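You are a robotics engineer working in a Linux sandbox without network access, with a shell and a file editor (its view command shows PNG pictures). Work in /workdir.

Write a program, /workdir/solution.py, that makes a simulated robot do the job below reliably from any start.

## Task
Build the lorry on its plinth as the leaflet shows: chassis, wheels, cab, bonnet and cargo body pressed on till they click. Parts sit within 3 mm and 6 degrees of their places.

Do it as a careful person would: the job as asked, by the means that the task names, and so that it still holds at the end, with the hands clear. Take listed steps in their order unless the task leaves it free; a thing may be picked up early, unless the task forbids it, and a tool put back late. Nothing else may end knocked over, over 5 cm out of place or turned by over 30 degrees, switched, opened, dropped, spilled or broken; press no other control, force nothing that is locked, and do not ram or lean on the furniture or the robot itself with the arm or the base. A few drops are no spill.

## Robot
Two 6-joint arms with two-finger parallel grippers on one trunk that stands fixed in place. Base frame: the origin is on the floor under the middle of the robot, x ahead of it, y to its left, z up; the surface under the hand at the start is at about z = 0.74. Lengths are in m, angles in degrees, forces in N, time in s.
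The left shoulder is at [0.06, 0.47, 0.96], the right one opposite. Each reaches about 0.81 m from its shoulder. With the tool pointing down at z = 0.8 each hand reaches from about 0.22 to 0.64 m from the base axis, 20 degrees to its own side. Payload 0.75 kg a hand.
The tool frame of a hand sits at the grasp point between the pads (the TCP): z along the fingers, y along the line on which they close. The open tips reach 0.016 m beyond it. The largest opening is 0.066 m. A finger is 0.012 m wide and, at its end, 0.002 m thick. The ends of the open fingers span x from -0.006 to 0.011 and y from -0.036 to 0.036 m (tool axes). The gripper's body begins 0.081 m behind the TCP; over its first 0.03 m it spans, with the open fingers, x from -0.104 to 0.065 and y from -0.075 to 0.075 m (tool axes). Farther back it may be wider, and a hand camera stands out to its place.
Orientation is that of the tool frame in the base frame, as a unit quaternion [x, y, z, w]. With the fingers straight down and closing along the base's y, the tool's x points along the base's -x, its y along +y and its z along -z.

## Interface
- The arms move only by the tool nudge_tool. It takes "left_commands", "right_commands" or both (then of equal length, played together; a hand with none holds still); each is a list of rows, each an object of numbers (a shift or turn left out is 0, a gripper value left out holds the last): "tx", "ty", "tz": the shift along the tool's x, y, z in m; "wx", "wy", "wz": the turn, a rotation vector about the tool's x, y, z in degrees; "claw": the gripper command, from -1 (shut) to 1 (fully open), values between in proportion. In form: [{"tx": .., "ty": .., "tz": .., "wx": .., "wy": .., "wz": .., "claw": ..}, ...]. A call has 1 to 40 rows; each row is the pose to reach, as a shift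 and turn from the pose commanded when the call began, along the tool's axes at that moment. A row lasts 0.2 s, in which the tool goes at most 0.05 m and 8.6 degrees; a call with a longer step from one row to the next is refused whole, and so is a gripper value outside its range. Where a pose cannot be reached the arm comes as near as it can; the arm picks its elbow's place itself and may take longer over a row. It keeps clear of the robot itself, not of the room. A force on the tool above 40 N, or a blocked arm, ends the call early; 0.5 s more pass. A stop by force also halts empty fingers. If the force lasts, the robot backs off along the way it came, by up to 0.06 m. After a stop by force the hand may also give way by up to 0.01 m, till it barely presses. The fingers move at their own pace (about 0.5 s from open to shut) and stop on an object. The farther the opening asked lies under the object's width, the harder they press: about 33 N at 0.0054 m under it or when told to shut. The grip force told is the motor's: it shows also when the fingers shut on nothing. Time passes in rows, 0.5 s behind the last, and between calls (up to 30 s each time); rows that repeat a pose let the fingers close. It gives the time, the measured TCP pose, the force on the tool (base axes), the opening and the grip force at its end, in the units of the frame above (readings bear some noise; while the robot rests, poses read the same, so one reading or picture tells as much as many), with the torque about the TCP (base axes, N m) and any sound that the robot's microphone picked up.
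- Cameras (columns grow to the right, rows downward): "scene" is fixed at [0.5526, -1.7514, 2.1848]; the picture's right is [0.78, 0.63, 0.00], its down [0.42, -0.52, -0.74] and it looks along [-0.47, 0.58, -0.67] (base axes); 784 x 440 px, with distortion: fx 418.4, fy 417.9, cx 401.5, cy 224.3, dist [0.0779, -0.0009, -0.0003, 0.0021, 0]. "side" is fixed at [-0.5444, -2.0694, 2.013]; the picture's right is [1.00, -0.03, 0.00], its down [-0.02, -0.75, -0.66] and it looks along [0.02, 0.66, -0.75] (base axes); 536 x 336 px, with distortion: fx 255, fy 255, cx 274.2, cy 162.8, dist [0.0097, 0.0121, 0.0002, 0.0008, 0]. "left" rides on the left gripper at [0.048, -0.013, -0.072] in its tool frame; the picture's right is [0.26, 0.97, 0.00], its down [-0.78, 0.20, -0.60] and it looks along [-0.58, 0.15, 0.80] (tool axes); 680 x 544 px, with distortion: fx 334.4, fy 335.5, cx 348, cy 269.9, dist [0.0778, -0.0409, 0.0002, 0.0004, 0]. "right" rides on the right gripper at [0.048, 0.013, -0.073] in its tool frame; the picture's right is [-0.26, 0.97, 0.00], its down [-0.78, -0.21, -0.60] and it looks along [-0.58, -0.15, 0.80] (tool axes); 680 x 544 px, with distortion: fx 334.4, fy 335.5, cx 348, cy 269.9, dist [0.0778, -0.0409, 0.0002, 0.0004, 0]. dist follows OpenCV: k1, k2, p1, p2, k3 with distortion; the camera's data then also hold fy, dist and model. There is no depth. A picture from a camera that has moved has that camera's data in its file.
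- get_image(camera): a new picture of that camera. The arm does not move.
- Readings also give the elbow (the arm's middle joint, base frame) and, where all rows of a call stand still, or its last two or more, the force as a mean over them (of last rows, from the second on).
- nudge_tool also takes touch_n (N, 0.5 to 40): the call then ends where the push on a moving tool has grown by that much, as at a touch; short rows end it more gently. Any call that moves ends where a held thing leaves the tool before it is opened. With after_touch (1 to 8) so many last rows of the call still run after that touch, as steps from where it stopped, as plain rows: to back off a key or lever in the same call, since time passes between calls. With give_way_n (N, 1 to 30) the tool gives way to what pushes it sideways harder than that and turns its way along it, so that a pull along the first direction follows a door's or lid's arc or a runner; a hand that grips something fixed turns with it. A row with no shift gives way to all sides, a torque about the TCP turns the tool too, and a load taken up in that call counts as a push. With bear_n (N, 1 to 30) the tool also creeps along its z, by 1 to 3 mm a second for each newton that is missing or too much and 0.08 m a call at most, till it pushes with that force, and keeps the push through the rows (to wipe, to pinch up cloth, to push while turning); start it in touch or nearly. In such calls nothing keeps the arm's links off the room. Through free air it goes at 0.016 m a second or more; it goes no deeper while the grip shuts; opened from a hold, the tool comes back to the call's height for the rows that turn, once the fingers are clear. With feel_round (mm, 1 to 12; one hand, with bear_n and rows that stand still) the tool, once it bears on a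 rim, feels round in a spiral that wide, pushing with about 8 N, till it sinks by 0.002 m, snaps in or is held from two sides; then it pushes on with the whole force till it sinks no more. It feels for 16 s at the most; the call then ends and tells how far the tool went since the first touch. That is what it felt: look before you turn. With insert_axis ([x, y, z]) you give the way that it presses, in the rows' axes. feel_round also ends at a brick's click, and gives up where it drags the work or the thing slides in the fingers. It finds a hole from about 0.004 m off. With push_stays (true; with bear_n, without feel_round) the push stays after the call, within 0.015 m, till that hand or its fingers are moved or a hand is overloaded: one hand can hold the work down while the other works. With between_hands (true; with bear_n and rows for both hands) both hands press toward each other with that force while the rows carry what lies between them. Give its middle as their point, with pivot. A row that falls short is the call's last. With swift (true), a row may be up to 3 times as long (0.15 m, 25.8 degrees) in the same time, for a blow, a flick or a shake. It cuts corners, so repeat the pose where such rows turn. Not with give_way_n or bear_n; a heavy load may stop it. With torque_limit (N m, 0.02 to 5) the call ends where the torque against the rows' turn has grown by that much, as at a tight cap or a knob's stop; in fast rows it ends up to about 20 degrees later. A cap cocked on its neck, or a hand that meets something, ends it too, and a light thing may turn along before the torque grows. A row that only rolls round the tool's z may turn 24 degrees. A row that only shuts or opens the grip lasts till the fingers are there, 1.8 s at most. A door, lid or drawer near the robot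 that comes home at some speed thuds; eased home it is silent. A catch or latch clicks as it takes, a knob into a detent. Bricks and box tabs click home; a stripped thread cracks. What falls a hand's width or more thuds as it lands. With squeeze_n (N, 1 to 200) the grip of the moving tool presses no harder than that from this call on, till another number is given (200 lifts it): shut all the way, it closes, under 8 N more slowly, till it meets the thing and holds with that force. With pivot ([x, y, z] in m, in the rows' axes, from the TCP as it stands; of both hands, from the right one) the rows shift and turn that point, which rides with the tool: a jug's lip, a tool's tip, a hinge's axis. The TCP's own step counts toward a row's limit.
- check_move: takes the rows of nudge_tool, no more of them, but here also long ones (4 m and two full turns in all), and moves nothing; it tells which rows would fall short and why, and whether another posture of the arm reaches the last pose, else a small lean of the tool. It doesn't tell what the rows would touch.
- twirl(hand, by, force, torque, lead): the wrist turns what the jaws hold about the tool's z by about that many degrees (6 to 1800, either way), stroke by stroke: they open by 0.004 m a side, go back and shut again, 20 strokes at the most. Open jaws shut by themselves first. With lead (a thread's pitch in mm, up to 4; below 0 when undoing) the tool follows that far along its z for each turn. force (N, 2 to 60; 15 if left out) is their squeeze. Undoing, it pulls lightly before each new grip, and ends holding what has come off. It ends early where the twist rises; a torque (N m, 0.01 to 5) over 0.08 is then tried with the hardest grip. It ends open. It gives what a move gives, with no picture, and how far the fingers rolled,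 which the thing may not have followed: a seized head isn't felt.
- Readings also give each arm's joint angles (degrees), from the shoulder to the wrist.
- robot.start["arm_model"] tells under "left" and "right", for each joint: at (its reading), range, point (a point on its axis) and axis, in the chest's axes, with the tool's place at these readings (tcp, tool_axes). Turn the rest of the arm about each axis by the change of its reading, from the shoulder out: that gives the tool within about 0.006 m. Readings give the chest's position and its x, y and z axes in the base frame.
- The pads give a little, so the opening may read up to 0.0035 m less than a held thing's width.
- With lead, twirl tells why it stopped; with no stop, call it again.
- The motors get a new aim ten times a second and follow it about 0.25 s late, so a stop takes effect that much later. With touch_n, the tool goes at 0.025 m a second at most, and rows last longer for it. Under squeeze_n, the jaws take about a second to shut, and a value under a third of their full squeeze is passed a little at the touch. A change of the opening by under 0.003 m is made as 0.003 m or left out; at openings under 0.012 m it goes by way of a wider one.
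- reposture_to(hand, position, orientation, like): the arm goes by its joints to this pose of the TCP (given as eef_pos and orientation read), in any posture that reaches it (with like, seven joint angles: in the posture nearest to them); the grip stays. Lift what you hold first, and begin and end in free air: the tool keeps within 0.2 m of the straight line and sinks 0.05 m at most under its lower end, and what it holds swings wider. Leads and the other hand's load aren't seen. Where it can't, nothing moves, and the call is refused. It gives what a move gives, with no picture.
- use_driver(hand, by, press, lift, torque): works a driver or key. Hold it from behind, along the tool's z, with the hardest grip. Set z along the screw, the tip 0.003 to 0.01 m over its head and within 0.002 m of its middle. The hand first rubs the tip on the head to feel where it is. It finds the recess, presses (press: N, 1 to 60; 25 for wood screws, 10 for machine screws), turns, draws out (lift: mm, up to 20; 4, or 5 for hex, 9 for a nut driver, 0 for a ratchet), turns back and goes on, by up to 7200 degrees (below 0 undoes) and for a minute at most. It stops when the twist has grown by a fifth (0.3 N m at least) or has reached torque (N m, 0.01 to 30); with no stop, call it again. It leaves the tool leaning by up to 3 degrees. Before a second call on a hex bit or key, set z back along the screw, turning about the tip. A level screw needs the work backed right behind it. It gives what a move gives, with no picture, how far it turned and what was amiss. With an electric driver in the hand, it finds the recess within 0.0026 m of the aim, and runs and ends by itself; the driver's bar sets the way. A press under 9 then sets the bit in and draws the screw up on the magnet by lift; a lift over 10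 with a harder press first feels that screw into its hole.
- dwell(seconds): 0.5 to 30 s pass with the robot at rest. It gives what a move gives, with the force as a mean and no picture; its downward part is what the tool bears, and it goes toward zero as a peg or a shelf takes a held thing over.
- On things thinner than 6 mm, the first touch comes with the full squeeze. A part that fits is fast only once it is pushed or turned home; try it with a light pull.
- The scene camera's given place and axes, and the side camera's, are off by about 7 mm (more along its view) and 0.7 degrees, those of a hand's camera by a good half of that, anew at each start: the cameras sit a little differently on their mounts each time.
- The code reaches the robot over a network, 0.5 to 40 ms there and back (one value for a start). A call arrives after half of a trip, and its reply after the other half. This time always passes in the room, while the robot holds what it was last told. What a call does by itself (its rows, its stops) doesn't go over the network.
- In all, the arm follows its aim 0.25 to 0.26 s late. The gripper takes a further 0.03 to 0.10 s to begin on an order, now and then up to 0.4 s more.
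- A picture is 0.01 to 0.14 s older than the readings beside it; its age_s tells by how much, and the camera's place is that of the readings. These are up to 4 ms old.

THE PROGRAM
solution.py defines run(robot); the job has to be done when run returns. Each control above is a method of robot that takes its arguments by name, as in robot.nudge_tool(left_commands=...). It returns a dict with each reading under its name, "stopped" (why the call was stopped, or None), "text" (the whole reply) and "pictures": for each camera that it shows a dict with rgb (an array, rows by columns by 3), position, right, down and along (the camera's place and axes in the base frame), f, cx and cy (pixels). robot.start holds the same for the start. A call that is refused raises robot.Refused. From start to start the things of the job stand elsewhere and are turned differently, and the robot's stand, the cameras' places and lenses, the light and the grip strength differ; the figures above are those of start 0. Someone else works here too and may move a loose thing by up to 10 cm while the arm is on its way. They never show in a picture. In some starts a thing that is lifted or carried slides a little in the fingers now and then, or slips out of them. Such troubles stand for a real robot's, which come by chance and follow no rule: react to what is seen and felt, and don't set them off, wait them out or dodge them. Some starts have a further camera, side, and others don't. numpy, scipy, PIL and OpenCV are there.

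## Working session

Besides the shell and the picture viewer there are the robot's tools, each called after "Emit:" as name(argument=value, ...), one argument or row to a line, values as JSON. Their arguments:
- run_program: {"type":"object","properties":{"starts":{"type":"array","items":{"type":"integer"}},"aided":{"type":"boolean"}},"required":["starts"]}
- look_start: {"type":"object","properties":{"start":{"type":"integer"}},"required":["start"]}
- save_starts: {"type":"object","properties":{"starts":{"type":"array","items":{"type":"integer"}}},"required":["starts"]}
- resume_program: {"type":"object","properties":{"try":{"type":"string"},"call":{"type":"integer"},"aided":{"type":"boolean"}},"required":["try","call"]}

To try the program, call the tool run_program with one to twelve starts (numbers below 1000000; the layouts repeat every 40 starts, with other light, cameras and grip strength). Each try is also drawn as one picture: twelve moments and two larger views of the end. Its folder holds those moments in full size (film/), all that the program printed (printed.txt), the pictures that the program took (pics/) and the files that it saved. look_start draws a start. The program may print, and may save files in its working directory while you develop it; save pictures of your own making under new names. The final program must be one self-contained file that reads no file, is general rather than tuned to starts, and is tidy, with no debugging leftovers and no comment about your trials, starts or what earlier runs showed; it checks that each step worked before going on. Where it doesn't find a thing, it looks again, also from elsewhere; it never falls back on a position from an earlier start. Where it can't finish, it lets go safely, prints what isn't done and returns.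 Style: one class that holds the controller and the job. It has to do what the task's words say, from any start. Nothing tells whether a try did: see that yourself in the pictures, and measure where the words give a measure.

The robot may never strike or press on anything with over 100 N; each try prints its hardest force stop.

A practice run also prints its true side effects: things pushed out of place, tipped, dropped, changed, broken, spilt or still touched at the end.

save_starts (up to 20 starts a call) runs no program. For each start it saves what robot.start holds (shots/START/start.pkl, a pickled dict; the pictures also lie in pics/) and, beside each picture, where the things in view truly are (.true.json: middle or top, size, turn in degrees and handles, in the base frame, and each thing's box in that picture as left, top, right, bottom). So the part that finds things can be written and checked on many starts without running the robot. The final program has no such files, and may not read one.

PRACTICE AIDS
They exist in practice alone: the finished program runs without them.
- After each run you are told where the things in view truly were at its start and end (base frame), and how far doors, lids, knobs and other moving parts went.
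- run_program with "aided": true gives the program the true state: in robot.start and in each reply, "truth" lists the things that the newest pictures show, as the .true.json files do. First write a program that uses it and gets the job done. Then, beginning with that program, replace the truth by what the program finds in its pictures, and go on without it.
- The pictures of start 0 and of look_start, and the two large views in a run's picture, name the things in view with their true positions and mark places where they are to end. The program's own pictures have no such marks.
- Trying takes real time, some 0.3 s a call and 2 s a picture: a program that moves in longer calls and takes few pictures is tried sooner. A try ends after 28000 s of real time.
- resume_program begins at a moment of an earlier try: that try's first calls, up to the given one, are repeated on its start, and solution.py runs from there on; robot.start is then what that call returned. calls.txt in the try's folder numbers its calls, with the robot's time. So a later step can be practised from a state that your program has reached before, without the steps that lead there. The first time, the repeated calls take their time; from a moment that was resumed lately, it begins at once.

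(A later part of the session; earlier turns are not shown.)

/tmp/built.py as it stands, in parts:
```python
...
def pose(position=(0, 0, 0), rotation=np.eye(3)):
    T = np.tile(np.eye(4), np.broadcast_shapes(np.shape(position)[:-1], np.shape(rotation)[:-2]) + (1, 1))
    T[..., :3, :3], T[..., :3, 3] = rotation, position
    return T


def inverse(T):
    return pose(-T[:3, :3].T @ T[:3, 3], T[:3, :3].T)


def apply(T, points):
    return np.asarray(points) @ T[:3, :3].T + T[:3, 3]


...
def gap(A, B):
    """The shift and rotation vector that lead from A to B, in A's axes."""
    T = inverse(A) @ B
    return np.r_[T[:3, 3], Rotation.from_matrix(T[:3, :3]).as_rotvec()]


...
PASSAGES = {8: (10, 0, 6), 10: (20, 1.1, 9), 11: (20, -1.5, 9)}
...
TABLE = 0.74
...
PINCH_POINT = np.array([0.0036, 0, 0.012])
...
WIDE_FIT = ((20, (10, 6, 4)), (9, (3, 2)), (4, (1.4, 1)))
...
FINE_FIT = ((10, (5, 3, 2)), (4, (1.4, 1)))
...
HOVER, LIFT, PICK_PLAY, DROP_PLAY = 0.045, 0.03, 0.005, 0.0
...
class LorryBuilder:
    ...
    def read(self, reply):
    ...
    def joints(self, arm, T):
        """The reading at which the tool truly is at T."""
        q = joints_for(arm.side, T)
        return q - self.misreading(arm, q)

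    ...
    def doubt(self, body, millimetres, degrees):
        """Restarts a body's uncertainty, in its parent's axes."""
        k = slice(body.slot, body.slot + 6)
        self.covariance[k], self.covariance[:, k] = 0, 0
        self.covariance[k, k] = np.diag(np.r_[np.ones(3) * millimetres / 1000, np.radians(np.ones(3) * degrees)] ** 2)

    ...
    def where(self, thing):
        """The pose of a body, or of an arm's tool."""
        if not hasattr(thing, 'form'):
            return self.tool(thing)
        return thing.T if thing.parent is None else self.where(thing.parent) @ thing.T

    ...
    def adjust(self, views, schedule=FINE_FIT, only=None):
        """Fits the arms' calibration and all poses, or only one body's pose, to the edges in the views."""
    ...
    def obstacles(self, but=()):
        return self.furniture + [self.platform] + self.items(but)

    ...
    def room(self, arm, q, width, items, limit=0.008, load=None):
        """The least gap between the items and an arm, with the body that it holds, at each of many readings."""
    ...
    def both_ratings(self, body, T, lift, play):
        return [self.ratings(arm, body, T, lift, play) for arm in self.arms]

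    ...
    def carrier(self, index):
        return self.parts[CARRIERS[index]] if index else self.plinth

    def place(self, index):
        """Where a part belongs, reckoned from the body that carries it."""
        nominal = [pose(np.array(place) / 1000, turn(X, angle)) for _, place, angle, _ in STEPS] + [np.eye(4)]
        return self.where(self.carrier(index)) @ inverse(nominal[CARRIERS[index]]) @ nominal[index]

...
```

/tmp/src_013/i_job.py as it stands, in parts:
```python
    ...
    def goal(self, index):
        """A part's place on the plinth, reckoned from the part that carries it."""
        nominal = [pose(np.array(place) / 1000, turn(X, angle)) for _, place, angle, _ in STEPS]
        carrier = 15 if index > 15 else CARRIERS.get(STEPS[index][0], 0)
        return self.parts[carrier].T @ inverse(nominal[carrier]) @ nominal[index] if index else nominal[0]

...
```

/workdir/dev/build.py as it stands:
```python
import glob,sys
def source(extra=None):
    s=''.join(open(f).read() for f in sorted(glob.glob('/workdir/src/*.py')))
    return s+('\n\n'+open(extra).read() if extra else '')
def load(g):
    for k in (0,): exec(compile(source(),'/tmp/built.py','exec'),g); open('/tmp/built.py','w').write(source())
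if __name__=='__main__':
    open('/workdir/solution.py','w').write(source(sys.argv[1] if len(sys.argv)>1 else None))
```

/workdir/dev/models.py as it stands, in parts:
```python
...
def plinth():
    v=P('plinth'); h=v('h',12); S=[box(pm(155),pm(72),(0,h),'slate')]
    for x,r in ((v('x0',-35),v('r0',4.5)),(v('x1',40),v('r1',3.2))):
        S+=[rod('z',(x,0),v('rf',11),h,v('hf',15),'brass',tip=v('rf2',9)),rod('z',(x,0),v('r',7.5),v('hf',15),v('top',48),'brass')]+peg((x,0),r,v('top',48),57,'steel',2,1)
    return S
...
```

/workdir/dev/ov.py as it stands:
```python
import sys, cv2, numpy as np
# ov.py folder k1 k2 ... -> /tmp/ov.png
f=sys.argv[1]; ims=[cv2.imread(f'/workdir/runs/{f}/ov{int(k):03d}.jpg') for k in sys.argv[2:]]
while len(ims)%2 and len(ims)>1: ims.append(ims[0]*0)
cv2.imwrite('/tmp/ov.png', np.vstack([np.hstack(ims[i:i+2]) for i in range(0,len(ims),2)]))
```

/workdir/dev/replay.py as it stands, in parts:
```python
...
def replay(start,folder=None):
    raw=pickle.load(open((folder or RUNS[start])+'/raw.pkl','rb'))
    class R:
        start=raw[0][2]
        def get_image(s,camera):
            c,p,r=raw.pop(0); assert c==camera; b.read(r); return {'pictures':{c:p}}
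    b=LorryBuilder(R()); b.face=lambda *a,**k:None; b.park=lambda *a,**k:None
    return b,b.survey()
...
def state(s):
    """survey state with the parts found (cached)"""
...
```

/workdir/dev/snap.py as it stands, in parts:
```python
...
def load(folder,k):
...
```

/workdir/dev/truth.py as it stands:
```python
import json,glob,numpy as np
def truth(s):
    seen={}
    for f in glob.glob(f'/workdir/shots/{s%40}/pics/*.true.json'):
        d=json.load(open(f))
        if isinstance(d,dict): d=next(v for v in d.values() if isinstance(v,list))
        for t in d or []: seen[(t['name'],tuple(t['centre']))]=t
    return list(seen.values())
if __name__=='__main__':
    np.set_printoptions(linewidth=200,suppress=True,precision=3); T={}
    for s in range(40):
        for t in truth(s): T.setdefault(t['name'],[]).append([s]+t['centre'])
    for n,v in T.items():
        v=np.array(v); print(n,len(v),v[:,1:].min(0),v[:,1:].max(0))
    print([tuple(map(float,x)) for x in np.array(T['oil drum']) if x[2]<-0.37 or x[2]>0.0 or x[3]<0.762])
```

View /tmp/ov.png

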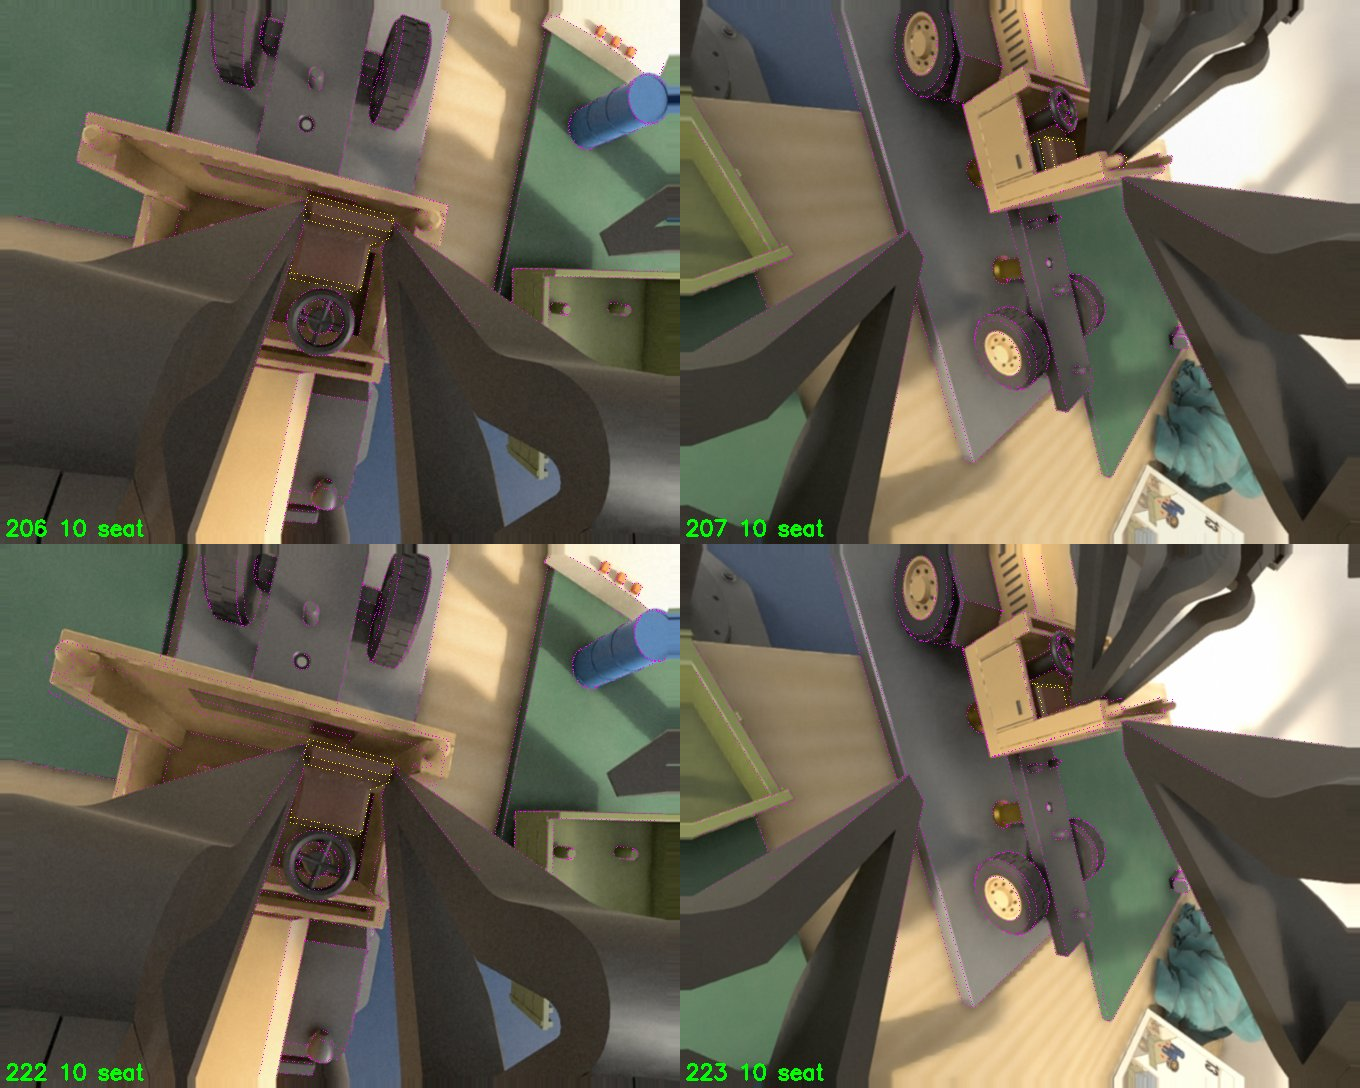

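```bash
cd /workdir && cat > dev/seatgap.py <<'E'
exec(open('/workdir/dev/replay.py').read())
b=state(11); b.plinth.T=pose((0.42,0.07,TABLE))
for index in (10,11):
    for i,p in enumerate(b.parts[:index]):
        T=b.place(i); p.parent=b.carrier(i); p.T=inverse(b.where(p.parent))@T
    body=b.parts[index]; g=body.form.grasps; goal=b.place(index); out=goal[:3,2]*0.078
    ends=b.both_ratings(body,goal,out,DROP_PLAY); items=b.obstacles([body]); levels=np.arange(0,0.05,0.003)
    for arm,e in zip(b.arms,ends):
        for k in np.flatnonzero(np.isfinite(e.costs)):
            rear=PASSAGES[index][1]/1000*(levels>0.012)
            T=goal@pose(np.outer(levels,Z)+np.outer(rear,X))@g.tools[k]
            gaps=b.room(arm,b.joints(arm,T),g.widths[k],items,0.006)
            print(index,arm.name,k,'pinch',apply(g.tools[k],PINCH_POINT)*1e3,'z',np.round(g.tools[k][:3,2],2),'x',np.round(g.tools[k][2,0],1),'cost %.1f+%.1f'%(e.costs[k],g.costs[k]),'min %.1f at %d, end %.1f'%(gaps.min()*1e3,levels[gaps.argmin()]*1e3,gaps[0]*1e3))
E
dev/py seatgap.py; for s in 46 51 60 67 76; do grep -E "(10|11) seat: (plan|SETB|result)" runs/028_start$s/log.txt | cut -c1-130; done
```

```text
10 left 138 pinch [ 4.5  0.  39. ] z [ 0.71  0.   -0.71] x -0.7 cost 3.6+0.4 min 0.1 at 0, end 0.1
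10 left 185 pinch [ 4.5  0.  39. ] z [ 0.79  0.   -0.61] x 0.8 cost 3.5+0.4 min 0.4 at 18, end 0.4
10 left 186 pinch [ 4.5  0.  39. ] z [ 0.71  0.   -0.71] x 0.7 cost 3.4+0.4 min 0.2 at 15, end 0.4
10 left 187 pinch [ 4.5  0.  39. ] z [ 0.61  0.   -0.79] x 0.6 cost 3.4+0.4 min -0.2 at 15, end 0.1
10 right 138 pinch [ 4.5  0.  39. ] z [ 0.71  0.   -0.71] x -0.7 cost 4.0+0.4 min 0.1 at 12, end 0.1
10 right 185 pinch [ 4.5  0.  39. ] z [ 0.79  0.   -0.61] x 0.8 cost 3.9+0.4 min 0.3 at 0, end 0.3
10 right 186 pinch [ 4.5  0.  39. ] z [ 0.71  0.   -0.71] x 0.7 cost 3.7+0.4 min 0.2 at 15, end 0.3
10 right 187 pinch [ 4.5  0.  39. ] z [ 0.61  0.   -0.79] x 0.6 cost 3.9+0.4 min -0.2 at 15, end 0.1
11 left 138 pinch [ 4.5  0.  39. ] z [ 0.71  0.   -0.71] x -0.7 cost 3.6+0.4 min 0.1 at 0, end 0.1
11 left 185 pinch [ 4.5  0.  39. ] z [ 0.79  0.   -0.61] x 0.8 cost 3.6+0.4 min 0.3 at 0, end 0.3
11 left 186 pinch [ 4.5  0.  39. ] z [ 0.71  0.   -0.71] x 0.7 cost 3.4+0.4 min 0.3 at 0, end 0.3
11 left 187 pinch [ 4.5  0.  39. ] z [ 0.61  0.   -0.79] x 0.6 cost 3.4+0.4 min 0.1 at 0, end 0.1
11 right 185 pinch [ 4.5  0.  39. ] z [ 0.79  0.   -0.61] x 0.8 cost 5.0+0.4 min 0.3 at 12, end 0.3
11 right 186 pinch [ 4.5  0.  39. ] z [ 0.71  0.   -0.71] x 0.7 cost 5.9+0.4 min 0.3 at 0, end 0.3
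 1306 10 seat: plan left 4.6 regrasp False hands 0 [-5.7 -0.  46.3] [170.4   0.   57.9]
 1490 10 seat: SETBACK RuntimeError('the seat does not go down') 
 1527 10 seat: plan left 4.7 regrasp False hands 0 [-1.4  0.  50. ] [  0. 135.   0.]
 1749 10 seat: SETBACK RuntimeError('the seat does not go down') 
 1794 10 seat: plan left 5.0 regrasp False hands 0 [-5.7 -0.  46.3] [170.4   0.   57.9]
 1936 10 seat: result [0.2 1.6 1.8] score 0.49 click False 
 1936 11 seat: plan left 4.3 regrasp False hands 0 [-5.7 -0.  46.3] [170.4   0.   57.9]
 2260 11 seat: SETBACK RuntimeError('the seat does not go down') 
 2303 11 seat: plan left 4.8 regrasp False hands 0 [-1.4  0.  50. ] [  0. 135.   0.]
 2422 11 seat: result [0.9 0.1 0.8] score 0.45 click False 
 1527 10 seat: plan left 8.1 regrasp True hands 0 [12.6  0.  49.4] [  -0.  -172.5   -0. ]
 1576 10 seat: plan left 4.3 regrasp False hands 0 [-5.7 -0.  46.3] [170.4   0.   57.9]
 1760 10 seat: SETBACK RuntimeError('the seat does not go down') 
 1809 10 seat: plan left 4.7 regrasp False hands 0 [-1.4  0.  50. ] [  0. 135.   0.]
 2343 10 seat: result [ 0.4 -0.5  2.8] score 0.39 click False 
 2343 11 seat: plan left 11.0 regrasp False hands 2 [ 8.5 12.4 31. ] [ 74.8 -74.8  65.6]
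 2534 11 seat: result [ 0.8 -0.3  1.8] score 0.46 click False 
 1354 10 seat: plan left 8.9 regrasp False hands 1 [ 8.6  0.  -0.1] [  0. -60.   0.]
 1518 10 seat: result [ 0.4 -0.2  3.7] score 0.38 click False 
 1518 11 seat: plan left 8.1 regrasp True hands 0 [12.6  0.  49.4] [  -0.  -172.5   -0. ]
 1581 11 seat: plan left 4.3 regrasp False hands 0 [-5.7 -0.  46.3] [170.4   0.   57.9]
 1704 11 seat: result [ 0.3 -0.2  1.8] score 0.45 click False 
 1220 10 seat: plan left 4.3 regrasp False hands 0 [-5.7 -0.  46.3] [170.4   0.   57.9]
 1338 10 seat: result [0.6 0.7 2.2] score 0.53 click False 
 1338 11 seat: plan left 8.0 regrasp True hands 0 [ 3.9 -0.  50. ] [180.   0.   0.]
 1385 11 seat: plan left 4.3 regrasp False hands 0 [-5.7 -0.  46.3] [170.4   0.   57.9]
 1512 11 seat: result [ 0.9 -0.5  1.9] score 0.49 click False 
 1665 10 seat: plan left 4.9 regrasp False hands 0 [-5.7 -0.  46.3] [170.4   0.   57.9]
 1788 10 seat: result [ 0.7 -1.1  2.6] score 0.50 click False 
 1788 11 seat: plan left 8.2 regrasp True hands 0 [ 5.5 -0.  50.4] [-179.6   -0.    11.8]
 1832 11 seat: plan left 4.3 regrasp False hands 0 [-5.7 -0.  46.3] [170.4   0.   57.9]
 2097 11 seat: result [0.9 1.4 1.9] score 0.44 click False 
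```

```bash
cd /workdir && awk '/10 seat: again 7/{f=1} f{print} /10 seat: result/{exit}' runs/028_start51/log.txt | cut -c1-170 | grep -vE "nudge_ . n(2|[12][0-9]|40) " | head -120
```

```text
 1912 10 seat: again 7 
  #1346 nudge_ l n30 [ -32.   405.5 -158.3] F[1.2 0.3 0.3] w26.8 g0 
  look [240] tool [0.6 0.3 1.2] plinth [-0.  -0.1 -0. ] left:0.63/68 plin:0.59/2325 stee:0.34/186 seat:0.40/250 roof:0.63/62 tank:0.39/47
  #1352 nudge_ l n5 [-2.7  5.9 29.2] F[ 1.1 -0.4  0.2] w0.0 g23 
  #1353 nudge_ l n3 [ 0.2 -0.1 -0.3] F[-0.8  1.6 -0.9] w0.0 g23 
  #1354 nudge_ l n3 [ 0.  -0.1 -0.2] F[ 1.7 -2.  -1.4] w0.0 g22 
  #1355 nudge_ l n3 [ 0.1 -0.  -0.2] F[-0.9  1.  -0.3] w0.0 g23 
  look [241] tool [-0.1 -0.1  0.2] plinth [-0. -0. -0.] left:0.64/51 plin:0.57/2212 stee:0.29/211 seat:0.42/260 tank:0.39/45
  #1358 nudge_ l n3 [-0.3  0.8  3.7] F[-0.3 -1.   2. ] w0.0 g23 
  #1359 nudge_ l n3 [-2.8 12.6 20.8] F[ 2.8 -2.3 10.4] w0.0 g23 
  #1360 nudge_ l n3 [-1.7  0.9  3.9] F[ 3.8 -3.4 13.6] w0.0 g22 
  #1361 nudge_ l n3 [-1.6  0.3  3.7] F[ 1.7 -3.  14.2] w0.0 g23 
  #1362 nudge_ l n3 [1.3 4.  7.6] F[ 1.9 -1.4 22.2] w0.0 g22 
  #1363 nudge_ l n3 [-1.5  2.2  4.7] F[ 1.8 -2.2 28.1] w0.0 g23 
  #1364 nudge_ l n3 [0.2 1.3 3.3] F[-0.1 -0.1 27.9] w0.0 g23 
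  #1365 nudge_ l n3 [0.1 1.6 2.3] F[ 3.  -2.6 31.9] w0.0 g23 
  #1366 nudge_ l n5 [  2.9 -22.3 -45.1] F[ 1.7 -1.1  5.7] w0.0 g22 
  #1367 nudge_ l n3 [ 0.3 -0.9 -5.6] F[ 2.8 -2.1  1.3] w0.0 g23 
  look [242] tool [ 0.6 -0.2 -0.4] plinth [ 0.1 -0.  -0.1] left:0.61/89 plin:0.60/2286 stee:0.30/201 seat:0.43/192 roof:0.64/69 tank:0.27/42
 1959 10 seat: again 8 
  look [243] tool [0.2 0.3 1.4] plinth [-0.1  0.1 -0. ] plin:0.57/2201 stee:0.32/177 seat:0.38/208
  #1376 nudge_ l n5 [-2.6 -0.2 29.2] F[-0.7  1.5 -0.3] w0.0 g23 
  #1377 nudge_ l n3 [ 0.3 -0.1  0.1] F[-1.3  2.1 -0.6] w0.0 g23 
  look [244] tool [-0.2 -0.1 -0.1] plinth [-0.1  0.1 -0. ] plin:0.58/1831 stee:0.34/170 seat:0.41/201
  #1380 nudge_ l n3 [-0.1 -0.1  3.9] F[-1.8  2.3 -0.6] w0.0 g23 
  #1381 nudge_ l n3 [-3.2  8.8 18.7] F[ 2.1 -2.7 14.7] w0.0 g23 
  #1382 nudge_ l n3 [-0.5 -0.9  1.8] F[-0.5 -0.3 17.9] w0.0 g22 
  #1383 nudge_ l n3 [0.8 1.4 2.3] F[-0.9 -0.3 16.5] w0.0 g23 
  #1384 nudge_ l n3 [0.8 3.3 5.2] F[ 2.5 -0.7 25.3] w0.0 g23 
  #1385 nudge_ l n3 [-3.7 -0.4  2. ] F[-1.2 -0.4 21.2] w0.0 g23 
  #1386 nudge_ l n3 [1.3 3.7 5.8] F[ 1.9 -3.  31.9] w0.0 g22 
  #1387 nudge_ l n3 [ 0.6 -1.6 -0.8] F[-0.4  0.5 28. ] w0.0 g22 
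  #1388 nudge_ l n4 [  2.8 -12.3 -34.4] F[-1.9  0.6  1.3] w0.0 g23 
  #1389 nudge_ l n3 [ 0.2 -0.  -5.5] F[-0.1 -0.7 -0.3] w0.0 g23 
  look [245] tool [-0.   0.   0.1] plinth [0.5 0.2 0.1] plin:0.58/2229 stee:0.35/186 seat:0.37/213
 1991 10 seat: again 0 
  look [246] tool [ 1.1 -2.3  0. ] plinth [-0.3 -0.3 -0.1] left:0.52/59 plin:0.59/2150 stee:0.29/202
  #1398 nudge_ l n5 [-11.6  -3.4  28.2] F[-0.3 -0.1  0.6] w0.0 g22 
  look [247] tool [-0.2 -0.1 -0.1] plinth [ 0. -0. -0.] left:0.51/42 plin:0.61/1246
  #1401 nudge_ l n3 [-1.3 -0.5  3.8] F[-2.4  1.4 -0.2] w0.0 g22 
  #1402 nudge_ l n3 [0.2 0.2 0.1] F[-3.   1.9 -0.2] w0.0 g23 
  #1403 nudge_ l n3 [-14.6   5.5  18.4] F[ 2.5 -1.7 12. ] w0.0 g23 
  #1404 nudge_ l n3 [-3.1 -1.7  2.6] F[-1.3 -1.2 14.6] w0.0 g23 
  #1405 nudge_ l n3 [0.3 4.4 6.3] F[ 3.8 -1.7 18.6] w0.0 g23 
  #1406 nudge_ l n3 [-5.9 -2.8  2.3] F[ 0.7 -2.3 20.9] w0.0 g23 
  #1407 nudge_ l n3 [-1.3  2.9  6.1] F[-1.   0.4 21.5] w0.0 g23 
  #1408 nudge_ l n3 [-4.7  2.8  7.2] F[ 3.7 -2.1 29.7] w0.0 g23 
  #1409 nudge_ l n3 [-2.2 -2.6 -0.8] F[ 0.7 -1.2 27.5] w0.0 g22 
  #1410 nudge_ l n5 [ 28.4  -6.5 -42.9] F[-0.4 -0.6  3.1] w0.0 g23 
  #1411 nudge_ l n3 [ 2.1  1.  -5.4] F[-1.   1.  -0.9] w0.0 g22 
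  look [248] tool [ 0.9  0.3 -0.3] plinth [ 0.3  0.1 -0.1] left:0.51/68 plin:0.59/2180 stee:0.28/215
 2027 10 seat: again 3 
  #1416 nudge_ l n3 [11.2  4.7 14.4] F[-3.1  2.  -0.9] w0.0 g23 
  look [249] tool [-0.2 -0.  -0.1] plinth [ 0.2 -0.2  0.1] left:0.48/60 plin:0.59/2258 stee:0.29/207
  #1419 nudge_ l n5 [-11.6  -4.4  28.5] F[-2.8  2.   0. ] w0.0 g23 
  look [250] tool [-0.  -0.6 -0.5] plinth [-0.2  0.1  0. ] plin:0.60/1254
  #1422 nudge_ l n3 [-1.2 -0.3  3.8] F[-2.9  2.7  0.3] w0.0 g22 
  #1423 nudge_ l n3 [ 0.1 -0.1  0. ] F[-2.2  2.4 -0.3] w0.0 g22 
  #1424 nudge_ l n3 [-15.1   4.5  18.8] F[ 5.8 -4.8 14.3] w0.0 g22 
  #1425 nudge_ l n3 [-1.9 -2.4  3.3] F[-2.2 -0.2 13.1] w0.0 g22 
  #1426 nudge_ l n3 [-2.8  5.4  9.3] F[ 3.2  0.  21.5] w0.0 g23 
  #1427 nudge_ l n3 [-7.  -3.8  0.2] F[-1.6  0.  20.8] w0.0 g22 
  look [251] tool [ 0.7 -0.1 -0.4] plinth [ 0.4 -0.1  0. ] righ:0.35/76 plin:0.50/1196 whee:0.35/107 bonn:0.44/633 carg:0.55/98
  #1432 nudge_ r n5 [-13.8   4.7  26.6] F[-0.9 -1.  -0.8] w0.0 g23 
  #1433 nudge_ r n3 [ 0.1 -0.1 -0.2] F[1.  2.6 0.2] w0.0 g22 
  #1434 nudge_ r n3 [-0.1 -0.1 -0.1] F[-0.9 -0.4 -0.2] w0.0 g23 
  #1435 nudge_ r n3 [ 0.  -0.1 -0.1] F[ 1.2  1.2 -0.9] w0.0 g22 
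  look [252] tool [-0.1  0.1  0.2] plinth [ 0.2 -0.1  0. ] righ:0.43/54 plin:0.54/803 whee:0.43/170
  #1438 nudge_ r n3 [ 3.7 -0.4  1.6] F[0.  1.2 0.4] w0.0 g23 
  #1439 nudge_ r n3 [ 0.2  0.1 -0.2] F[ 0.3 -0.1 -0.3] w0.0 g22 
  #1440 nudge_ r n3 [ 0.2 -0.  -0.2] F[1.4 1.5 0.1] w0.0 g22 
  #1441 nudge_ r n3 [ 0.1 -0.  -0.1] F[0.5 1.4 1.3] w0.0 g23 
  #1442 nudge_ r n3 [11.9 -5.8  0.7] F[ -0.4 -13.4   0.4] w0.0 g22 
  #1443 nudge_ r n3 [-4.1 -3.1  8.1] F[ -2.6 -14.6   1.2] w0.0 g23 
  #1444 nudge_ r n3 [-1.3 -7.   6.2] F[ -1.7 -20.4   1. ] w0.0 g23 
  #1446 nudge_ r n3 [-4.8  1.4 -2.5] F[-1.4 -2.  -0.4] w0.0 g22 
  look [253] tool [ 0.4 -0.6 -0.5] plinth [-0.9  1.4  0.5] righ:0.39/83 plin:0.51/1005 whee:0.40/267 carg:0.55/120
  #1450 nudge_ l n4 [ 24.9  -3.3 -31.9] F[0.1 0.3 5.7] w0.0 g23 
  #1451 nudge_ l n3 [ 2.   0.9 -5.3] F[ 0.1 -0.7 -1. ] w0.0 g23 
 2090 10 seat: again 4 
  look [254] tool [ 0.3  0.2 -0.2] plinth [ 0.2 -1.  -0.5] left:0.45/172 righ:0.45/176 plin:0.53/1343 roof:0.56/179 drum:0.60/173 whee:0.51/130
  #1459 nudge_ l n5 [-0.9 -4.6 30.4] F[-3.4  2.7 -0.2] w0.0 g23 
  #1460 nudge_ l n3 [ 0.2  0.2 -0.1] F[-1.3  0.7 -0.2] w0.0 g23 
  #1461 nudge_ l n3 [ 0.1  0.4 -0.2] F[-4.   2.7 -1.1] w0.0 g23 
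  look [255] tool [ 0.4  0.3 -0.3] plinth [-0.1 -0.2 -0. ] left:0.47/175 righ:0.24/189 plin:0.53/1146 whee:0.38/165 roof:0.51/108 drum:0.56/159 whee:0.51/67
  #1464 nudge_ l n3 [-0.3 -0.6  3.7] F[ 0.1 -1.4  0.4] w0.0 g22 
  #1465 nudge_ l n3 [-0.1 -0.1 -0. ] F[ 2.9 -2.2 -0.4] w0.0 g23 
  #1466 nudge_ l n3 [-0.  -0.1 -0. ] F[-1.   0.1  1.2] w0.0 g23 
  #1467 nudge_ l n3 [ -4.7 -15.7  22.3] F[ 4.9 -4.6 14.2] w0.0 g23 
  #1468 nudge_ l n3 [-0.5 -0.1  4.5] F[ 1.4 -1.1 16. ] w0.0 g23 
  #1469 nudge_ l n3 [-0.8 -4.1  6.1] F[ 0.9 -0.8 19.6] w0.0 g23 
  #1470 nudge_ l n3 [-0.9 -3.   4.6] F[-1.7 -0.3 17.7] w0.0 g23 
  look [256] tool [-0.2 -0.5  0.7] plinth [-0.1 -0.  -0. ] left:0.62/216 plin:0.44/1593 chas:0.42/1235 whee:0.17/117 whee:0.37/566 tank:0.50/115
  #1475 nudge_ r n5 [14.4 16.7 19.4] F[-1.7 -1.2  0.4] w0.0 g22 
  #1476 nudge_ r n3 [0.  0.3 0.3] F[ 0.7  0.  -0.7] w0.0 g23 
  #1477 nudge_ r n3 [0.1 0.2 0.2] F[ 5.6  3.3 -0.4] w0.0 g23 
  #1478 nudge_ r n3 [-0.1 -0.2 -0.1] F[-1.4  0.3  0.1] w0.0 g23 
  look [257] tool [-0.3 -0.4 -0.3] plinth [-0. -0.  0.] left:0.70/109 plin:0.46/1121 whee:0.38/114 whee:0.45/360 tank:0.53/116
  #1481 nudge_ r n3 [-0.9 -2.5  3. ] F[ 2.8  2.4 -0.3] w0.0 g23 
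  #1482 nudge_ r n3 [-0.  -0.   0.2] F[ 2.6  1.2 -0.8] w0.0 g23 
  #1483 nudge_ r n3 [ 0.  -0.1  0.1] F[-3.9 -2.3  0.3] w0.0 g23 
  #1484 nudge_ r n3 [ 0.  -0.2  0. ] F[-5.2 -4.4  1.1] w0.0 g23 
  #1485 nudge_ r n3 [-14.    0.6  12.8] F[-3.1 -7.2  0.3] w0.0 g22 
  #1486 nudge_ r n3 [-10.7  10.9  21. ] F[ -4.2 -17.9   3.3] w0.0 g22 
  #1487 nudge_ r n3 [ 23.1  -0.6 -24.1] F[ 5.3  2.9 -2.1] w0.0 g23 
  #1488 nudge_ r n3 [ 2.7  8.7 -1.3] F[1.  0.9 1.6] w0.0 g22 
  look [258] tool [ 0.5 -0.3 -0.8] plinth [0.7 0.3 0.6] left:0.60/143 plin:0.49/1455 whee:0.20/100 whee:0.44/580 tank:0.52/124
  #1492 nudge_ l n4 [  6.5  20.8 -37.5] F[-2.4  1.8  7.5] w0.0 g22 
  #1493 nudge_ l n3 [ 0.1  1.  -5.4] F[-0.9  0.5 -0.2] w0.0 g23 
 2167 10 seat: again 1 
  #1498 nudge_ r n4 [-23.    3.3  20. ] F[-2.6 -3.  -0.1] w0.0 g24 
  look [259] tool [ 1.3  1.4 -0.5] plinth [-0.3 -0.6 -0.2] left:0.50/210 plin:0.59/1881 stee:0.30/184
  #1501 nudge_ r n5 [-23.1  -1.5  18.7] F[-4.8 -4.1 -0.1] w0.0 g23 
  #1502 nudge_ r n3 [-0.1  0.1 -0. ] F[2.2 1.1 0.6] w0.0 g23 
  #1503 nudge_ r n3 [-0.1 -0.1  0. ] F[ 2.5  1.7 -0.5] w0.0 g24 
  #1504 nudge_ r n3 [-0. -0.  0.] F[2.9 2.  0.5] w0.0 g22 
  look [260] tool [-0.1 -0.   0.3] plinth [-0.1 -0.  -0. ] left:0.51/170 plin:0.64/1215
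  #1507 nudge_ r n3 [-3.2 -0.2  2.4] F[-4.7 -4.6  0.5] w0.0 g22 
  #1508 nudge_ r n3 [-0.2  0.1  0.2] F[ 0.4 -1.1  0.7] w0.0 g23 
  #1509 nudge_ r n3 [-32.3 -12.2  15.8] F[ 4.7  4.  14.8] w0.0 g23 
```

```bash
cd /workdir && cat > dev/heights.py <<'E'
from snap import *
folder=sys.argv[1]
for k in map(int,sys.argv[2:]):
    b,arm,view,tag=load(folder,k); out=[]
    b.adjust([view],WIDE_FIT)
    idx=[i for i in (0,7,8,1,2,3,4) if b.parts[i].fitted]
    for i in idx: b.doubt(b.parts[i],1.5,1.5)
    b.adjust([view],FINE_FIT); b.adjust([view],FINE_FIT)
    for i in idx:
        g=gap(b.place(i),b.where(b.parts[i])); 
        if b.parts[i].seen>80: out.append('%d: %.1f/%.1f(%d)'%(i,g[2]*1e3,np.degrees(np.linalg.norm(g[3:5])),b.parts[i].seen))
    print(k,tag,' '.join(out))
E
dev/py heights.py 028_start51 201 203 205 219 221 223 229 231 233 235 237 239 240 242 243 245 246 248 259 270 272 274
```

```text
201 10 seat 0: 0.4/0.1(1971) 7: 0.6/0.1(748) 8: 0.1/0.7(264) 2: -0.2/0.7(125) 3: -0.2/0.3(243) 4: 0.5/0.7(316)
203 10 seat 0: 0.3/0.0(1965) 7: 0.6/0.3(740) 8: 0.1/0.7(266) 2: -0.2/0.7(125) 3: -0.2/0.5(244) 4: 0.4/0.5(316)
205 10 seat 0: 0.2/0.1(1915) 7: 0.6/0.2(701) 8: 0.1/0.9(264) 2: -0.1/0.6(126) 3: -0.1/0.6(234) 4: 0.4/1.0(316)
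219 10 seat 0: 0.3/0.2(1910) 7: 0.6/0.2(692) 8: 0.1/1.0(264) 2: 0.0/0.6(126) 3: -0.2/0.7(238) 4: 0.5/0.8(316)
221 10 seat 0: 0.2/0.2(1911) 7: 0.5/0.2(694) 8: 0.2/0.9(263) 2: 0.1/0.8(126) 3: -0.2/0.5(238) 4: 0.7/1.0(316)
223 10 seat 0: 0.2/0.1(1821) 7: 2.0/1.5(630) 8: -0.3/1.1(238) 2: 0.0/0.8(126) 3: -0.3/0.8(237) 4: 0.6/1.0(316)
229 10 seat 0: 0.6/0.1(424) 7: 0.9/0.1(424)
231 10 seat 0: 0.2/0.6(2058) 7: 1.7/0.5(866) 8: 0.7/0.5(386) 3: -0.4/0.5(198) 4: 0.3/1.2(282)
233 10 seat 0: 0.1/0.7(2041) 7: 1.8/0.5(848) 8: 0.9/0.5(385) 3: -0.4/0.5(198) 4: 0.5/1.1(282)
235 10 seat 0: 0.0/0.6(1865) 7: 1.8/0.5(687) 8: 0.8/0.7(368) 3: -0.3/0.4(198) 4: 0.3/1.0(281)
237 10 seat 0: 0.2/0.4(1589) 7: 2.3/2.4(519) 8: 0.4/0.6(261) 3: -0.4/0.5(198) 4: 0.5/0.8(281)
239 10 seat 0: -0.0/0.7(2089) 7: 1.7/0.5(912) 8: 0.9/0.6(367) 3: -0.4/0.6(198) 4: 0.5/1.0(281)
240 10 seat 0: 0.4/0.2(2169) 7: 1.5/0.2(1261) 8: -0.1/0.2(381) 4: 0.1/0.2(190)
242 10 seat 0: 0.0/0.1(2191) 7: 1.8/0.2(1185) 8: 0.4/0.3(416) 2: -0.0/0.4(105) 4: 0.0/0.2(189)
243 10 seat 0: 0.5/0.2(2029) 7: 1.1/0.2(941) 8: -0.2/0.2(759)
245 10 seat 0: 0.5/0.2(2058) 7: 0.9/0.4(994) 8: -0.3/0.2(703)
246 10 seat 0: -0.4/0.5(1983) 7: 2.1/0.5(896) 8: 0.1/0.1(172) 4: 0.5/0.2(385)
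248 10 seat 0: 0.2/0.4(2089) 7: 2.1/0.4(989) 8: 0.0/0.5(160) 2: 0.0/0.7(211) 4: 0.2/0.1(246)
259 10 seat 0: 0.0/0.6(1791) 7: 1.8/0.5(893) 8: 0.2/0.6(165) 2: -0.7/0.4(357) 4: 0.7/1.5(99)
270 10 seat 0: 0.2/0.4(2168) 7: 1.8/0.7(1254) 8: 0.1/0.5(364) 2: -0.1/1.7(234) 4: 0.2/0.8(148)
272 11 seat 0: 0.3/0.4(441) 1: 1.9/0.6(192) 2: 0.2/0.2(117)
274 11 seat 
```

```bash
cd /workdir && awk '/9 steering: plan/{f=1} f{print} /9 steering: again 7/{exit}' runs/028_start50/log.txt | grep -vE "^  #.*(n2|n3|n[12][0-9]|n40) " | cut -c1-200 | head -90
```

```text
 1251 9 steering: plan left 1.2 regrasp False hands 0 [-2.  -0.  47.9] [-179.6   -0.    11.8]
  look [172] tool [ 0.1 -0.4 -0. ] plinth [ 0. -0. -0.] left:0.65/291 stee:0.54/254 seat:0.59/206 tank:0.60/193
  #841 nudge_ l n4 [-0.1  1.7 24.4] F[-3.   0.9  0. ] w47.5 g0 
  look [173] tool [-0.   0.1 -0. ] plinth [ 0.  0. -0.] left:0.68/247 stee:0.54/299 seat:0.59/215 tank:0.47/100
  #846 nudge_ l n4 [-0.6 -0.  19.6] F[-2.   0.9 -0.4] w47.5 g0 
  look [174] tool [-0.2 -0.7 -0.2] plinth [0. 0. 0.] left:0.61/200 stee:0.54/313 seat:0.54/271
  #850 nudge_ l n5 [ -2.5  -1.  -29.3] F[ 1.3 -0.5  0.3] w21.7 g33 
 1286 9 steering: search steering from 0.34 [0. 0. 0.] [0. 0. 0.]
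  look [175] tool [ 0.8 -0.1 -0.2] plinth [ 0.2 -0.2 -0. ] hand [ 0.9  0.  -0.3 -0.4  0.4  0.4] left:0.48/166 righ:0.48/73 plin:0.67/1386 stee:0.35/303 seat:0.51/49 wind:0.38/46 carg:0.58/350 drum:0.6
 1295 9 steering: search steering from 0.36 [0. 0. 0.] [0. 0. 0.]
  look [176, 177] tool [-0.2  0.3 -0.1] plinth [-0.1  0.  -0. ] hand [ 0.3 -0.1 -0.5 -0.1 -0.3  0. ] left:0.65/444 righ:0.57/128 plin:0.64/3570 stee:0.36/444 seat:0.49/49 seat:0.63/53 wind:0.40/45 car
  #859 nudge_ l n6 [ 2.8  0.8 36.9] F[ 5.6 -0.1  9.2] w21.7 g33 
  #860 nudge_ l n4 [1.  0.1 0.7] F[ 8.4 -1.8 13. ] w21.7 g33 
  #861 nudge_ l n4 [1.  0.1 0.7] F[ 7.9 -1.3 10.9] w21.7 g33 
  #862 nudge_ l n4 [1.  0.1 0.7] F[ 8.1 -0.9 11.8] w21.7 g33 
  look [178, 179] tool [ 0.1 -0.3  0. ] plinth [-0.  0. -0.] hand [-0.  0.  0.  0.  0.  0.] left:0.67/370 righ:0.52/136 plin:0.65/3453 stee:0.09/406 seat:0.61/53 carg:0.58/758 drum:0.69/167
 1306 9 steering: before [-13.3   1.3  28.5] [1.5 2.  0.5]
        truth: est-true rel. plinth [ 7.7 -0.7 -2. ] tilt 24 (plinth [-0.9  2.5  0.4])
  #866 nudge_ l n4 [0.9 0.4 0.6] F[ 9.3 -2.4 13.7] w21.7 g33 
  #867 nudge_ l n4 [1.  0.1 0.7] F[ 9.  -2.3 11.6] w21.7 g33 
  #868 nudge_ l n4 [1.  0.1 0.7] F[11.3 -1.6 13.9] w21.7 g33 
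  #869 nudge_ l n4 [1.  0.1 0.7] F[10.8 -2.1 15.2] w21.7 g33 
  creep e9 n17 (left/aside/press) 28.0/13.6/0 28.0/13.7/-3 28.1/13.5/-5 28.4/13.1/-7 29.5/11.5/-6 29.6/10.8/-7 30.3/9.6/-8 31.3/7.3/-9 32.3/4.9/-11 33.3/1.3/-10 33.7/1.6/-8 33.9/2.1/-3 33.9/1.9/-0 33.
 1326 9 steering: search steering from 0.23 [ 1.5 -0.5  1.1] [-0.7 -1.3 -1.9]
  look [180, 181] tool [ 0.4  0.1 -0.2] plinth [-0.1  0.   0. ] hand [-2.3 -0.2 -0.8 -0.4  6.8  2. ] left:0.63/405 righ:0.57/134 plin:0.64/3564 stee:0.33/436 seat:0.62/53 wind:0.45/51 carg:0.58/830 dr
 1326 9 steering: crept [ 4.3  0.2 34.8] [ 1.  -4.2 -2. ]
        truth: est-true rel. plinth [0.3 0.2 0.3] tilt 4 (plinth [-1.   2.5  0.4])
  #891 nudge_ l n6 [ 1.2 -3.8  7.4] F[ 7.4 -1.3 12.8] w21.3 g32 
 1332 9 steering: search steering from 0.10 [11.5 -0.7  3.2] [ -1.  -18.2   0.1]
  look [182, 183] tool [ 0.2 -0.1  0. ] plinth [-0.1 -0.  -0. ] hand [-2.6 -0.2 -0.2 -1.8 18.1 -0. ] left:0.64/385 righ:0.58/155 plin:0.64/3488 stee:0.32/436 seat:0.62/53 wind:0.53/58 carg:0.58/762 dr
  #896 nudge_ l n4 [1.2 0.1 0.1] F[11.2 -1.8 14.2] w20.9 g33 
  #897 nudge_ l n4 [ 0.9 -0.1  0.3] F[11.3  0.7 13.1] w20.9 g34 
  #898 nudge_ l n4 [ 0.9 -0.   0.3] F[10.5  0.  14.5] w20.9 g33 
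  look [184, 185] tool [ 0.  -0.6 -0.4] plinth [-0. -0. -0.] hand [-0.  0.  0.  0.  0. -0.] left:0.71/339 righ:0.62/224 plin:0.64/3177 stee:0.10/439 seat:0.61/53 wind:0.51/96 roof:0.66/180 tank:0.47/8
 1344 9 steering: before [-10.9   1.   28.2] [ 0.9  1.9 -0.5]
        truth: est-true rel. plinth [ 7.4 -0.6 -3.3] tilt 25 (plinth [-1.1  2.5  0.4])
  #902 nudge_ l n4 [0.9 0.7 0.6] F[12.4 -0.6 15.9] w21.3 g33 
  #903 nudge_ l n4 [1.  0.1 0.3] F[12.7  0.5 15.9] w21.3 g32 
  #904 nudge_ l n4 [ 0.9 -0.   0.2] F[12.9 -1.3 16.3] w21.3 g33 
  #905 nudge_ l n4 [ 0.9 -0.1  0.2] F[13.  -2.  16.9] w21.3 g33 
  creep e9 n17 (left/aside/press) 27.7/10.0/0 28.1/8.9/-8 28.4/8.1/-13 30.3/4.6/-11 31.7/0.5/-7 31.8/0.3/-3 31.8/0.3/-2 31.5/0.8/-0 31.2/1.3/1 30.8/2.1/2 30.5/2.8/4 30.0/3.7/5 30.0/3.9/4 30.5/1.4/3 30
 1364 9 steering: search steering from 0.13 [ 5.1 -0.1  4.1] [  0.2 -10.9  -0.5]
  look [186, 187] tool [ 0.2 -0.  -0.1] plinth [-0.1 -0.  -0. ] hand [-4.6 -0.1 -1.4 -0.1 10.9 -0. ] left:0.72/345 righ:0.64/217 plin:0.65/3187 stee:0.38/453 seat:0.63/53 wind:0.48/117 roof:0.66/167 t
 1364 9 steering: crept [ 6.3  0.3 34.8] [ 0.4 -8.1 -1.7]
        truth: est-true rel. plinth [-0.5 -0.2  0.1] tilt 8 (plinth [-1.2  2.5  0.5])
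  #927 nudge_ l n6 [ 1.4 -1.1  4.4] F[ 9.4  2.2 18.9] w20.9 g33 
 1370 9 steering: search steering from 0.27 [4.2 0.3 1.2] [ 0.6 -6.2  1.8]
  look [188, 189] tool [ 0.2 -0.2 -0.1] plinth [-0.1 -0.  -0. ] hand [-2.7 -0.1 -1.1 -1.5 12.  -1.5] left:0.72/340 righ:0.63/228 plin:0.65/3107 stee:0.35/394 seat:0.63/53 wind:0.48/123 roof:0.67/170 t
 1370 9 steering: SETBACK RuntimeError('the steering sits badly in the fingers') 
    at attempt><lambda>>fit>insert>lower>line_up>check_grip
  #934 nudge_ r n8 [ 15.4  20.1 -22.5] F[0.1 0.2 0.5] w65.7 g0 
 1396 9 steering: search steering from 0.42 [-4.7 -0.  -0.2] [-0.3 11.1 -1.4]
  look [190] tool [-0.9  0.3  0.4] plinth [-0. -0.  0.] hand [ 0.4  0.1  0.9  1.6 -8.4  1. ] left:0.64/313 stee:0.50/294 seat:0.46/81
  #940 nudge_ l n6 [ 6.8 -1.2  4.8] F[1.1 0.3 1. ] w20.9 g33 
  creep e0 n5 (left/aside/press) 0.1/5.0/0 0.2/4.7/0 -0.1/4.2/1 -0.1/2.9/3 -0.2/2.5/3
  #951 nudge_ l n6 [  1.5   4.2 -51.9] F[0.1 0.  0.5] w35.7 g0 
  look [191] tool [-0.2  0.3  0.2] plinth [ 0.  0. -0.] left:0.74/307 stee:0.55/225 seat:0.53/146
 1415 9 steering: plan left 1.4 regrasp False hands 0 [ 0.4  0.  48. ] [  0. 165.   0.]
  look [192] tool [-0.7  0.4  0.3] plinth [ 0. -0. -0.] left:0.67/326 stee:0.57/261 seat:0.56/77
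  #959 nudge_ l n4 [ 2.3  2.9 23.9] F[-1.1  0.6 -1.4] w47.9 g0 
  #960 nudge_ l n4 [-0.5 -0.8 -0.5] F[ 0.3 -0.1  0.8] w47.9 g0 
  look [193] tool [ 0.2 -0.3 -0. ] plinth [-0. -0. -0.] left:0.67/314 stee:0.58/298 seat:0.54/79
  #965 nudge_ l n4 [-0.6  0.9 19.6] F[-0.2  1.3 -1.6] w47.9 g0 
  #966 nudge_ l n4 [ 0.  -0.7 -0.7] F[ 0.6 -0.3  0.5] w47.9 g0 
  look [194] tool [-0.   0.1  0.4] plinth [-0. -0. -0.] left:0.68/303 stee:0.59/316 seat:0.44/58 seat:0.53/84
  #975 nudge_ l n5 [ -6.5   1.4 -28.4] F[ 2.4 -0.7  0.6] w21.3 g33 
 1450 9 steering: search steering from 0.36 [0. 0. 0.] [0. 0. 0.]
  look [195] tool [-0.1  0.2 -0.5] plinth [0.1 0.  0. ] hand [ 0.4  0.1  0.9  0.3  0.2 -0.1] left:0.46/125 righ:0.47/73 plin:0.65/1356 stee:0.36/299 seat:0.53/73 wind:0.52/51 carg:0.58/316 drum:0.66/1
 1458 9 steering: search steering from 0.37 [0. 0. 0.] [0. 0. 0.]
  look [196, 197] tool [-0.1 -0.  -0.1] plinth [-0.1  0.  -0. ] hand [-0.  -0.  -0.1  0.1 -0.   0.1] left:0.65/401 righ:0.50/129 plin:0.63/3502 stee:0.37/437 seat:0.53/75 seat:0.59/53 wind:0.53/51 car
  #984 nudge_ l n5 [ 6.5  1.2 34.4] F[14.9 -1.9  6.8] w21.3 g32 
  #985 nudge_ l n4 [1.2 0.2 0.5] F[14.  -1.9  8.3] w21.3 g33 
  #986 nudge_ l n4 [1.  0.2 0.5] F[15.2 -4.3  8.5] w20.9 g33 
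  #987 nudge_ l n4 [1.  0.2 0.5] F[15.3 -4.1  9.2] w20.9 g33 
  look [198, 199] tool [-0.2 -0.3 -0.2] plinth [-0.  0. -0.] hand [-0.  0.  0.  0.  0.  0.] left:0.68/326 righ:0.62/150 plin:0.64/3320 stee:0.08/385 seat:0.60/53 roof:0.50/50 carg:0.57/686 drum:0.67/1
 1469 9 steering: before [18.8  4.4 20.8] [-0.3 -2.   0.3]
        truth: est-true rel. plinth [11.2  0.4 -6.7] tilt 41 (plinth [-1.2  2.5  0.5])
  #991 nudge_ l n4 [1.4 0.4 0.5] F[15.5 -3.9 11.6] w20.9 g33 
  #992 nudge_ l n4 [1.  0.1 0.6] F[14.9 -3.9 10.8] w20.9 g34 
  #993 nudge_ l n4 [1.  0.2 0.6] F[11.9 -1.7  8.1] w21.3 g33 
  #994 nudge_ l n4 [ 0.9 -0.1  0.6] F[14.7 -2.2  8.6] w20.9 g33 
  creep e9 n20 (left/aside/press) 16.0/18.8/0 14.7/20.6/0 14.7/20.8/-2 14.8/20.8/-2 14.7/20.8/-2 14.8/21.0/-2 15.0/21.0/-2 15.0/21.0/-2 15.8/21.2/-4 15.9/21.4/-4 16.2/21.6/-4 16.5/22.0/-4 16.5/22.1/-3
 1492 9 steering: search steering from 0.07 [-3.2  1.3  4.6] [2.3 9.9 0.3]
  look [200, 201] tool [0.1 0.1 0.1] plinth [-3.7  0.9 -0.1] hand [-6.  -0.6 -2.3 -2.3 10.1  0.4] left:0.68/297 righ:0.65/130 plin:0.62/3178 stee:0.08/322 seat:0.62/53 roof:0.49/80 carg:0.55/681 drum:
 1492 9 steering: crept [20.3 19.2  3. ] [ 3.5  7.2 -0.4]
        truth: est-true rel. plinth [ 11.9   1.  -14.6] tilt 77 (plinth [-0.9  2.4  0.5])
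  #1019 nudge_ l n6 [-12.8   1.3 -15.8] F[ 0.6 -0.8  1.2] w20.9 g33 
 1498 9 steering: search steering from 0.06 [-8.4 -1.9  8.5] [-3.2 26.3  0.7]
  look [202, 203] tool [0.5 0.3 0.4] plinth [-1.5  0.2  0. ] hand [-12.9   0.5  -0.4   2.4  26.6  -2.9] left:0.69/337 righ:0.66/129 plin:0.63/3225 stee:0.11/391 seat:0.65/53 roof:0.49/74 carg:0.56/682
 1498 9 steering: SETBACK RuntimeError('the steering sits badly in the fingers') 
```

```bash
cd /workdir && python3 dev/ov.py 028_start50 176 177 178 179
```

```text
(no output)
```

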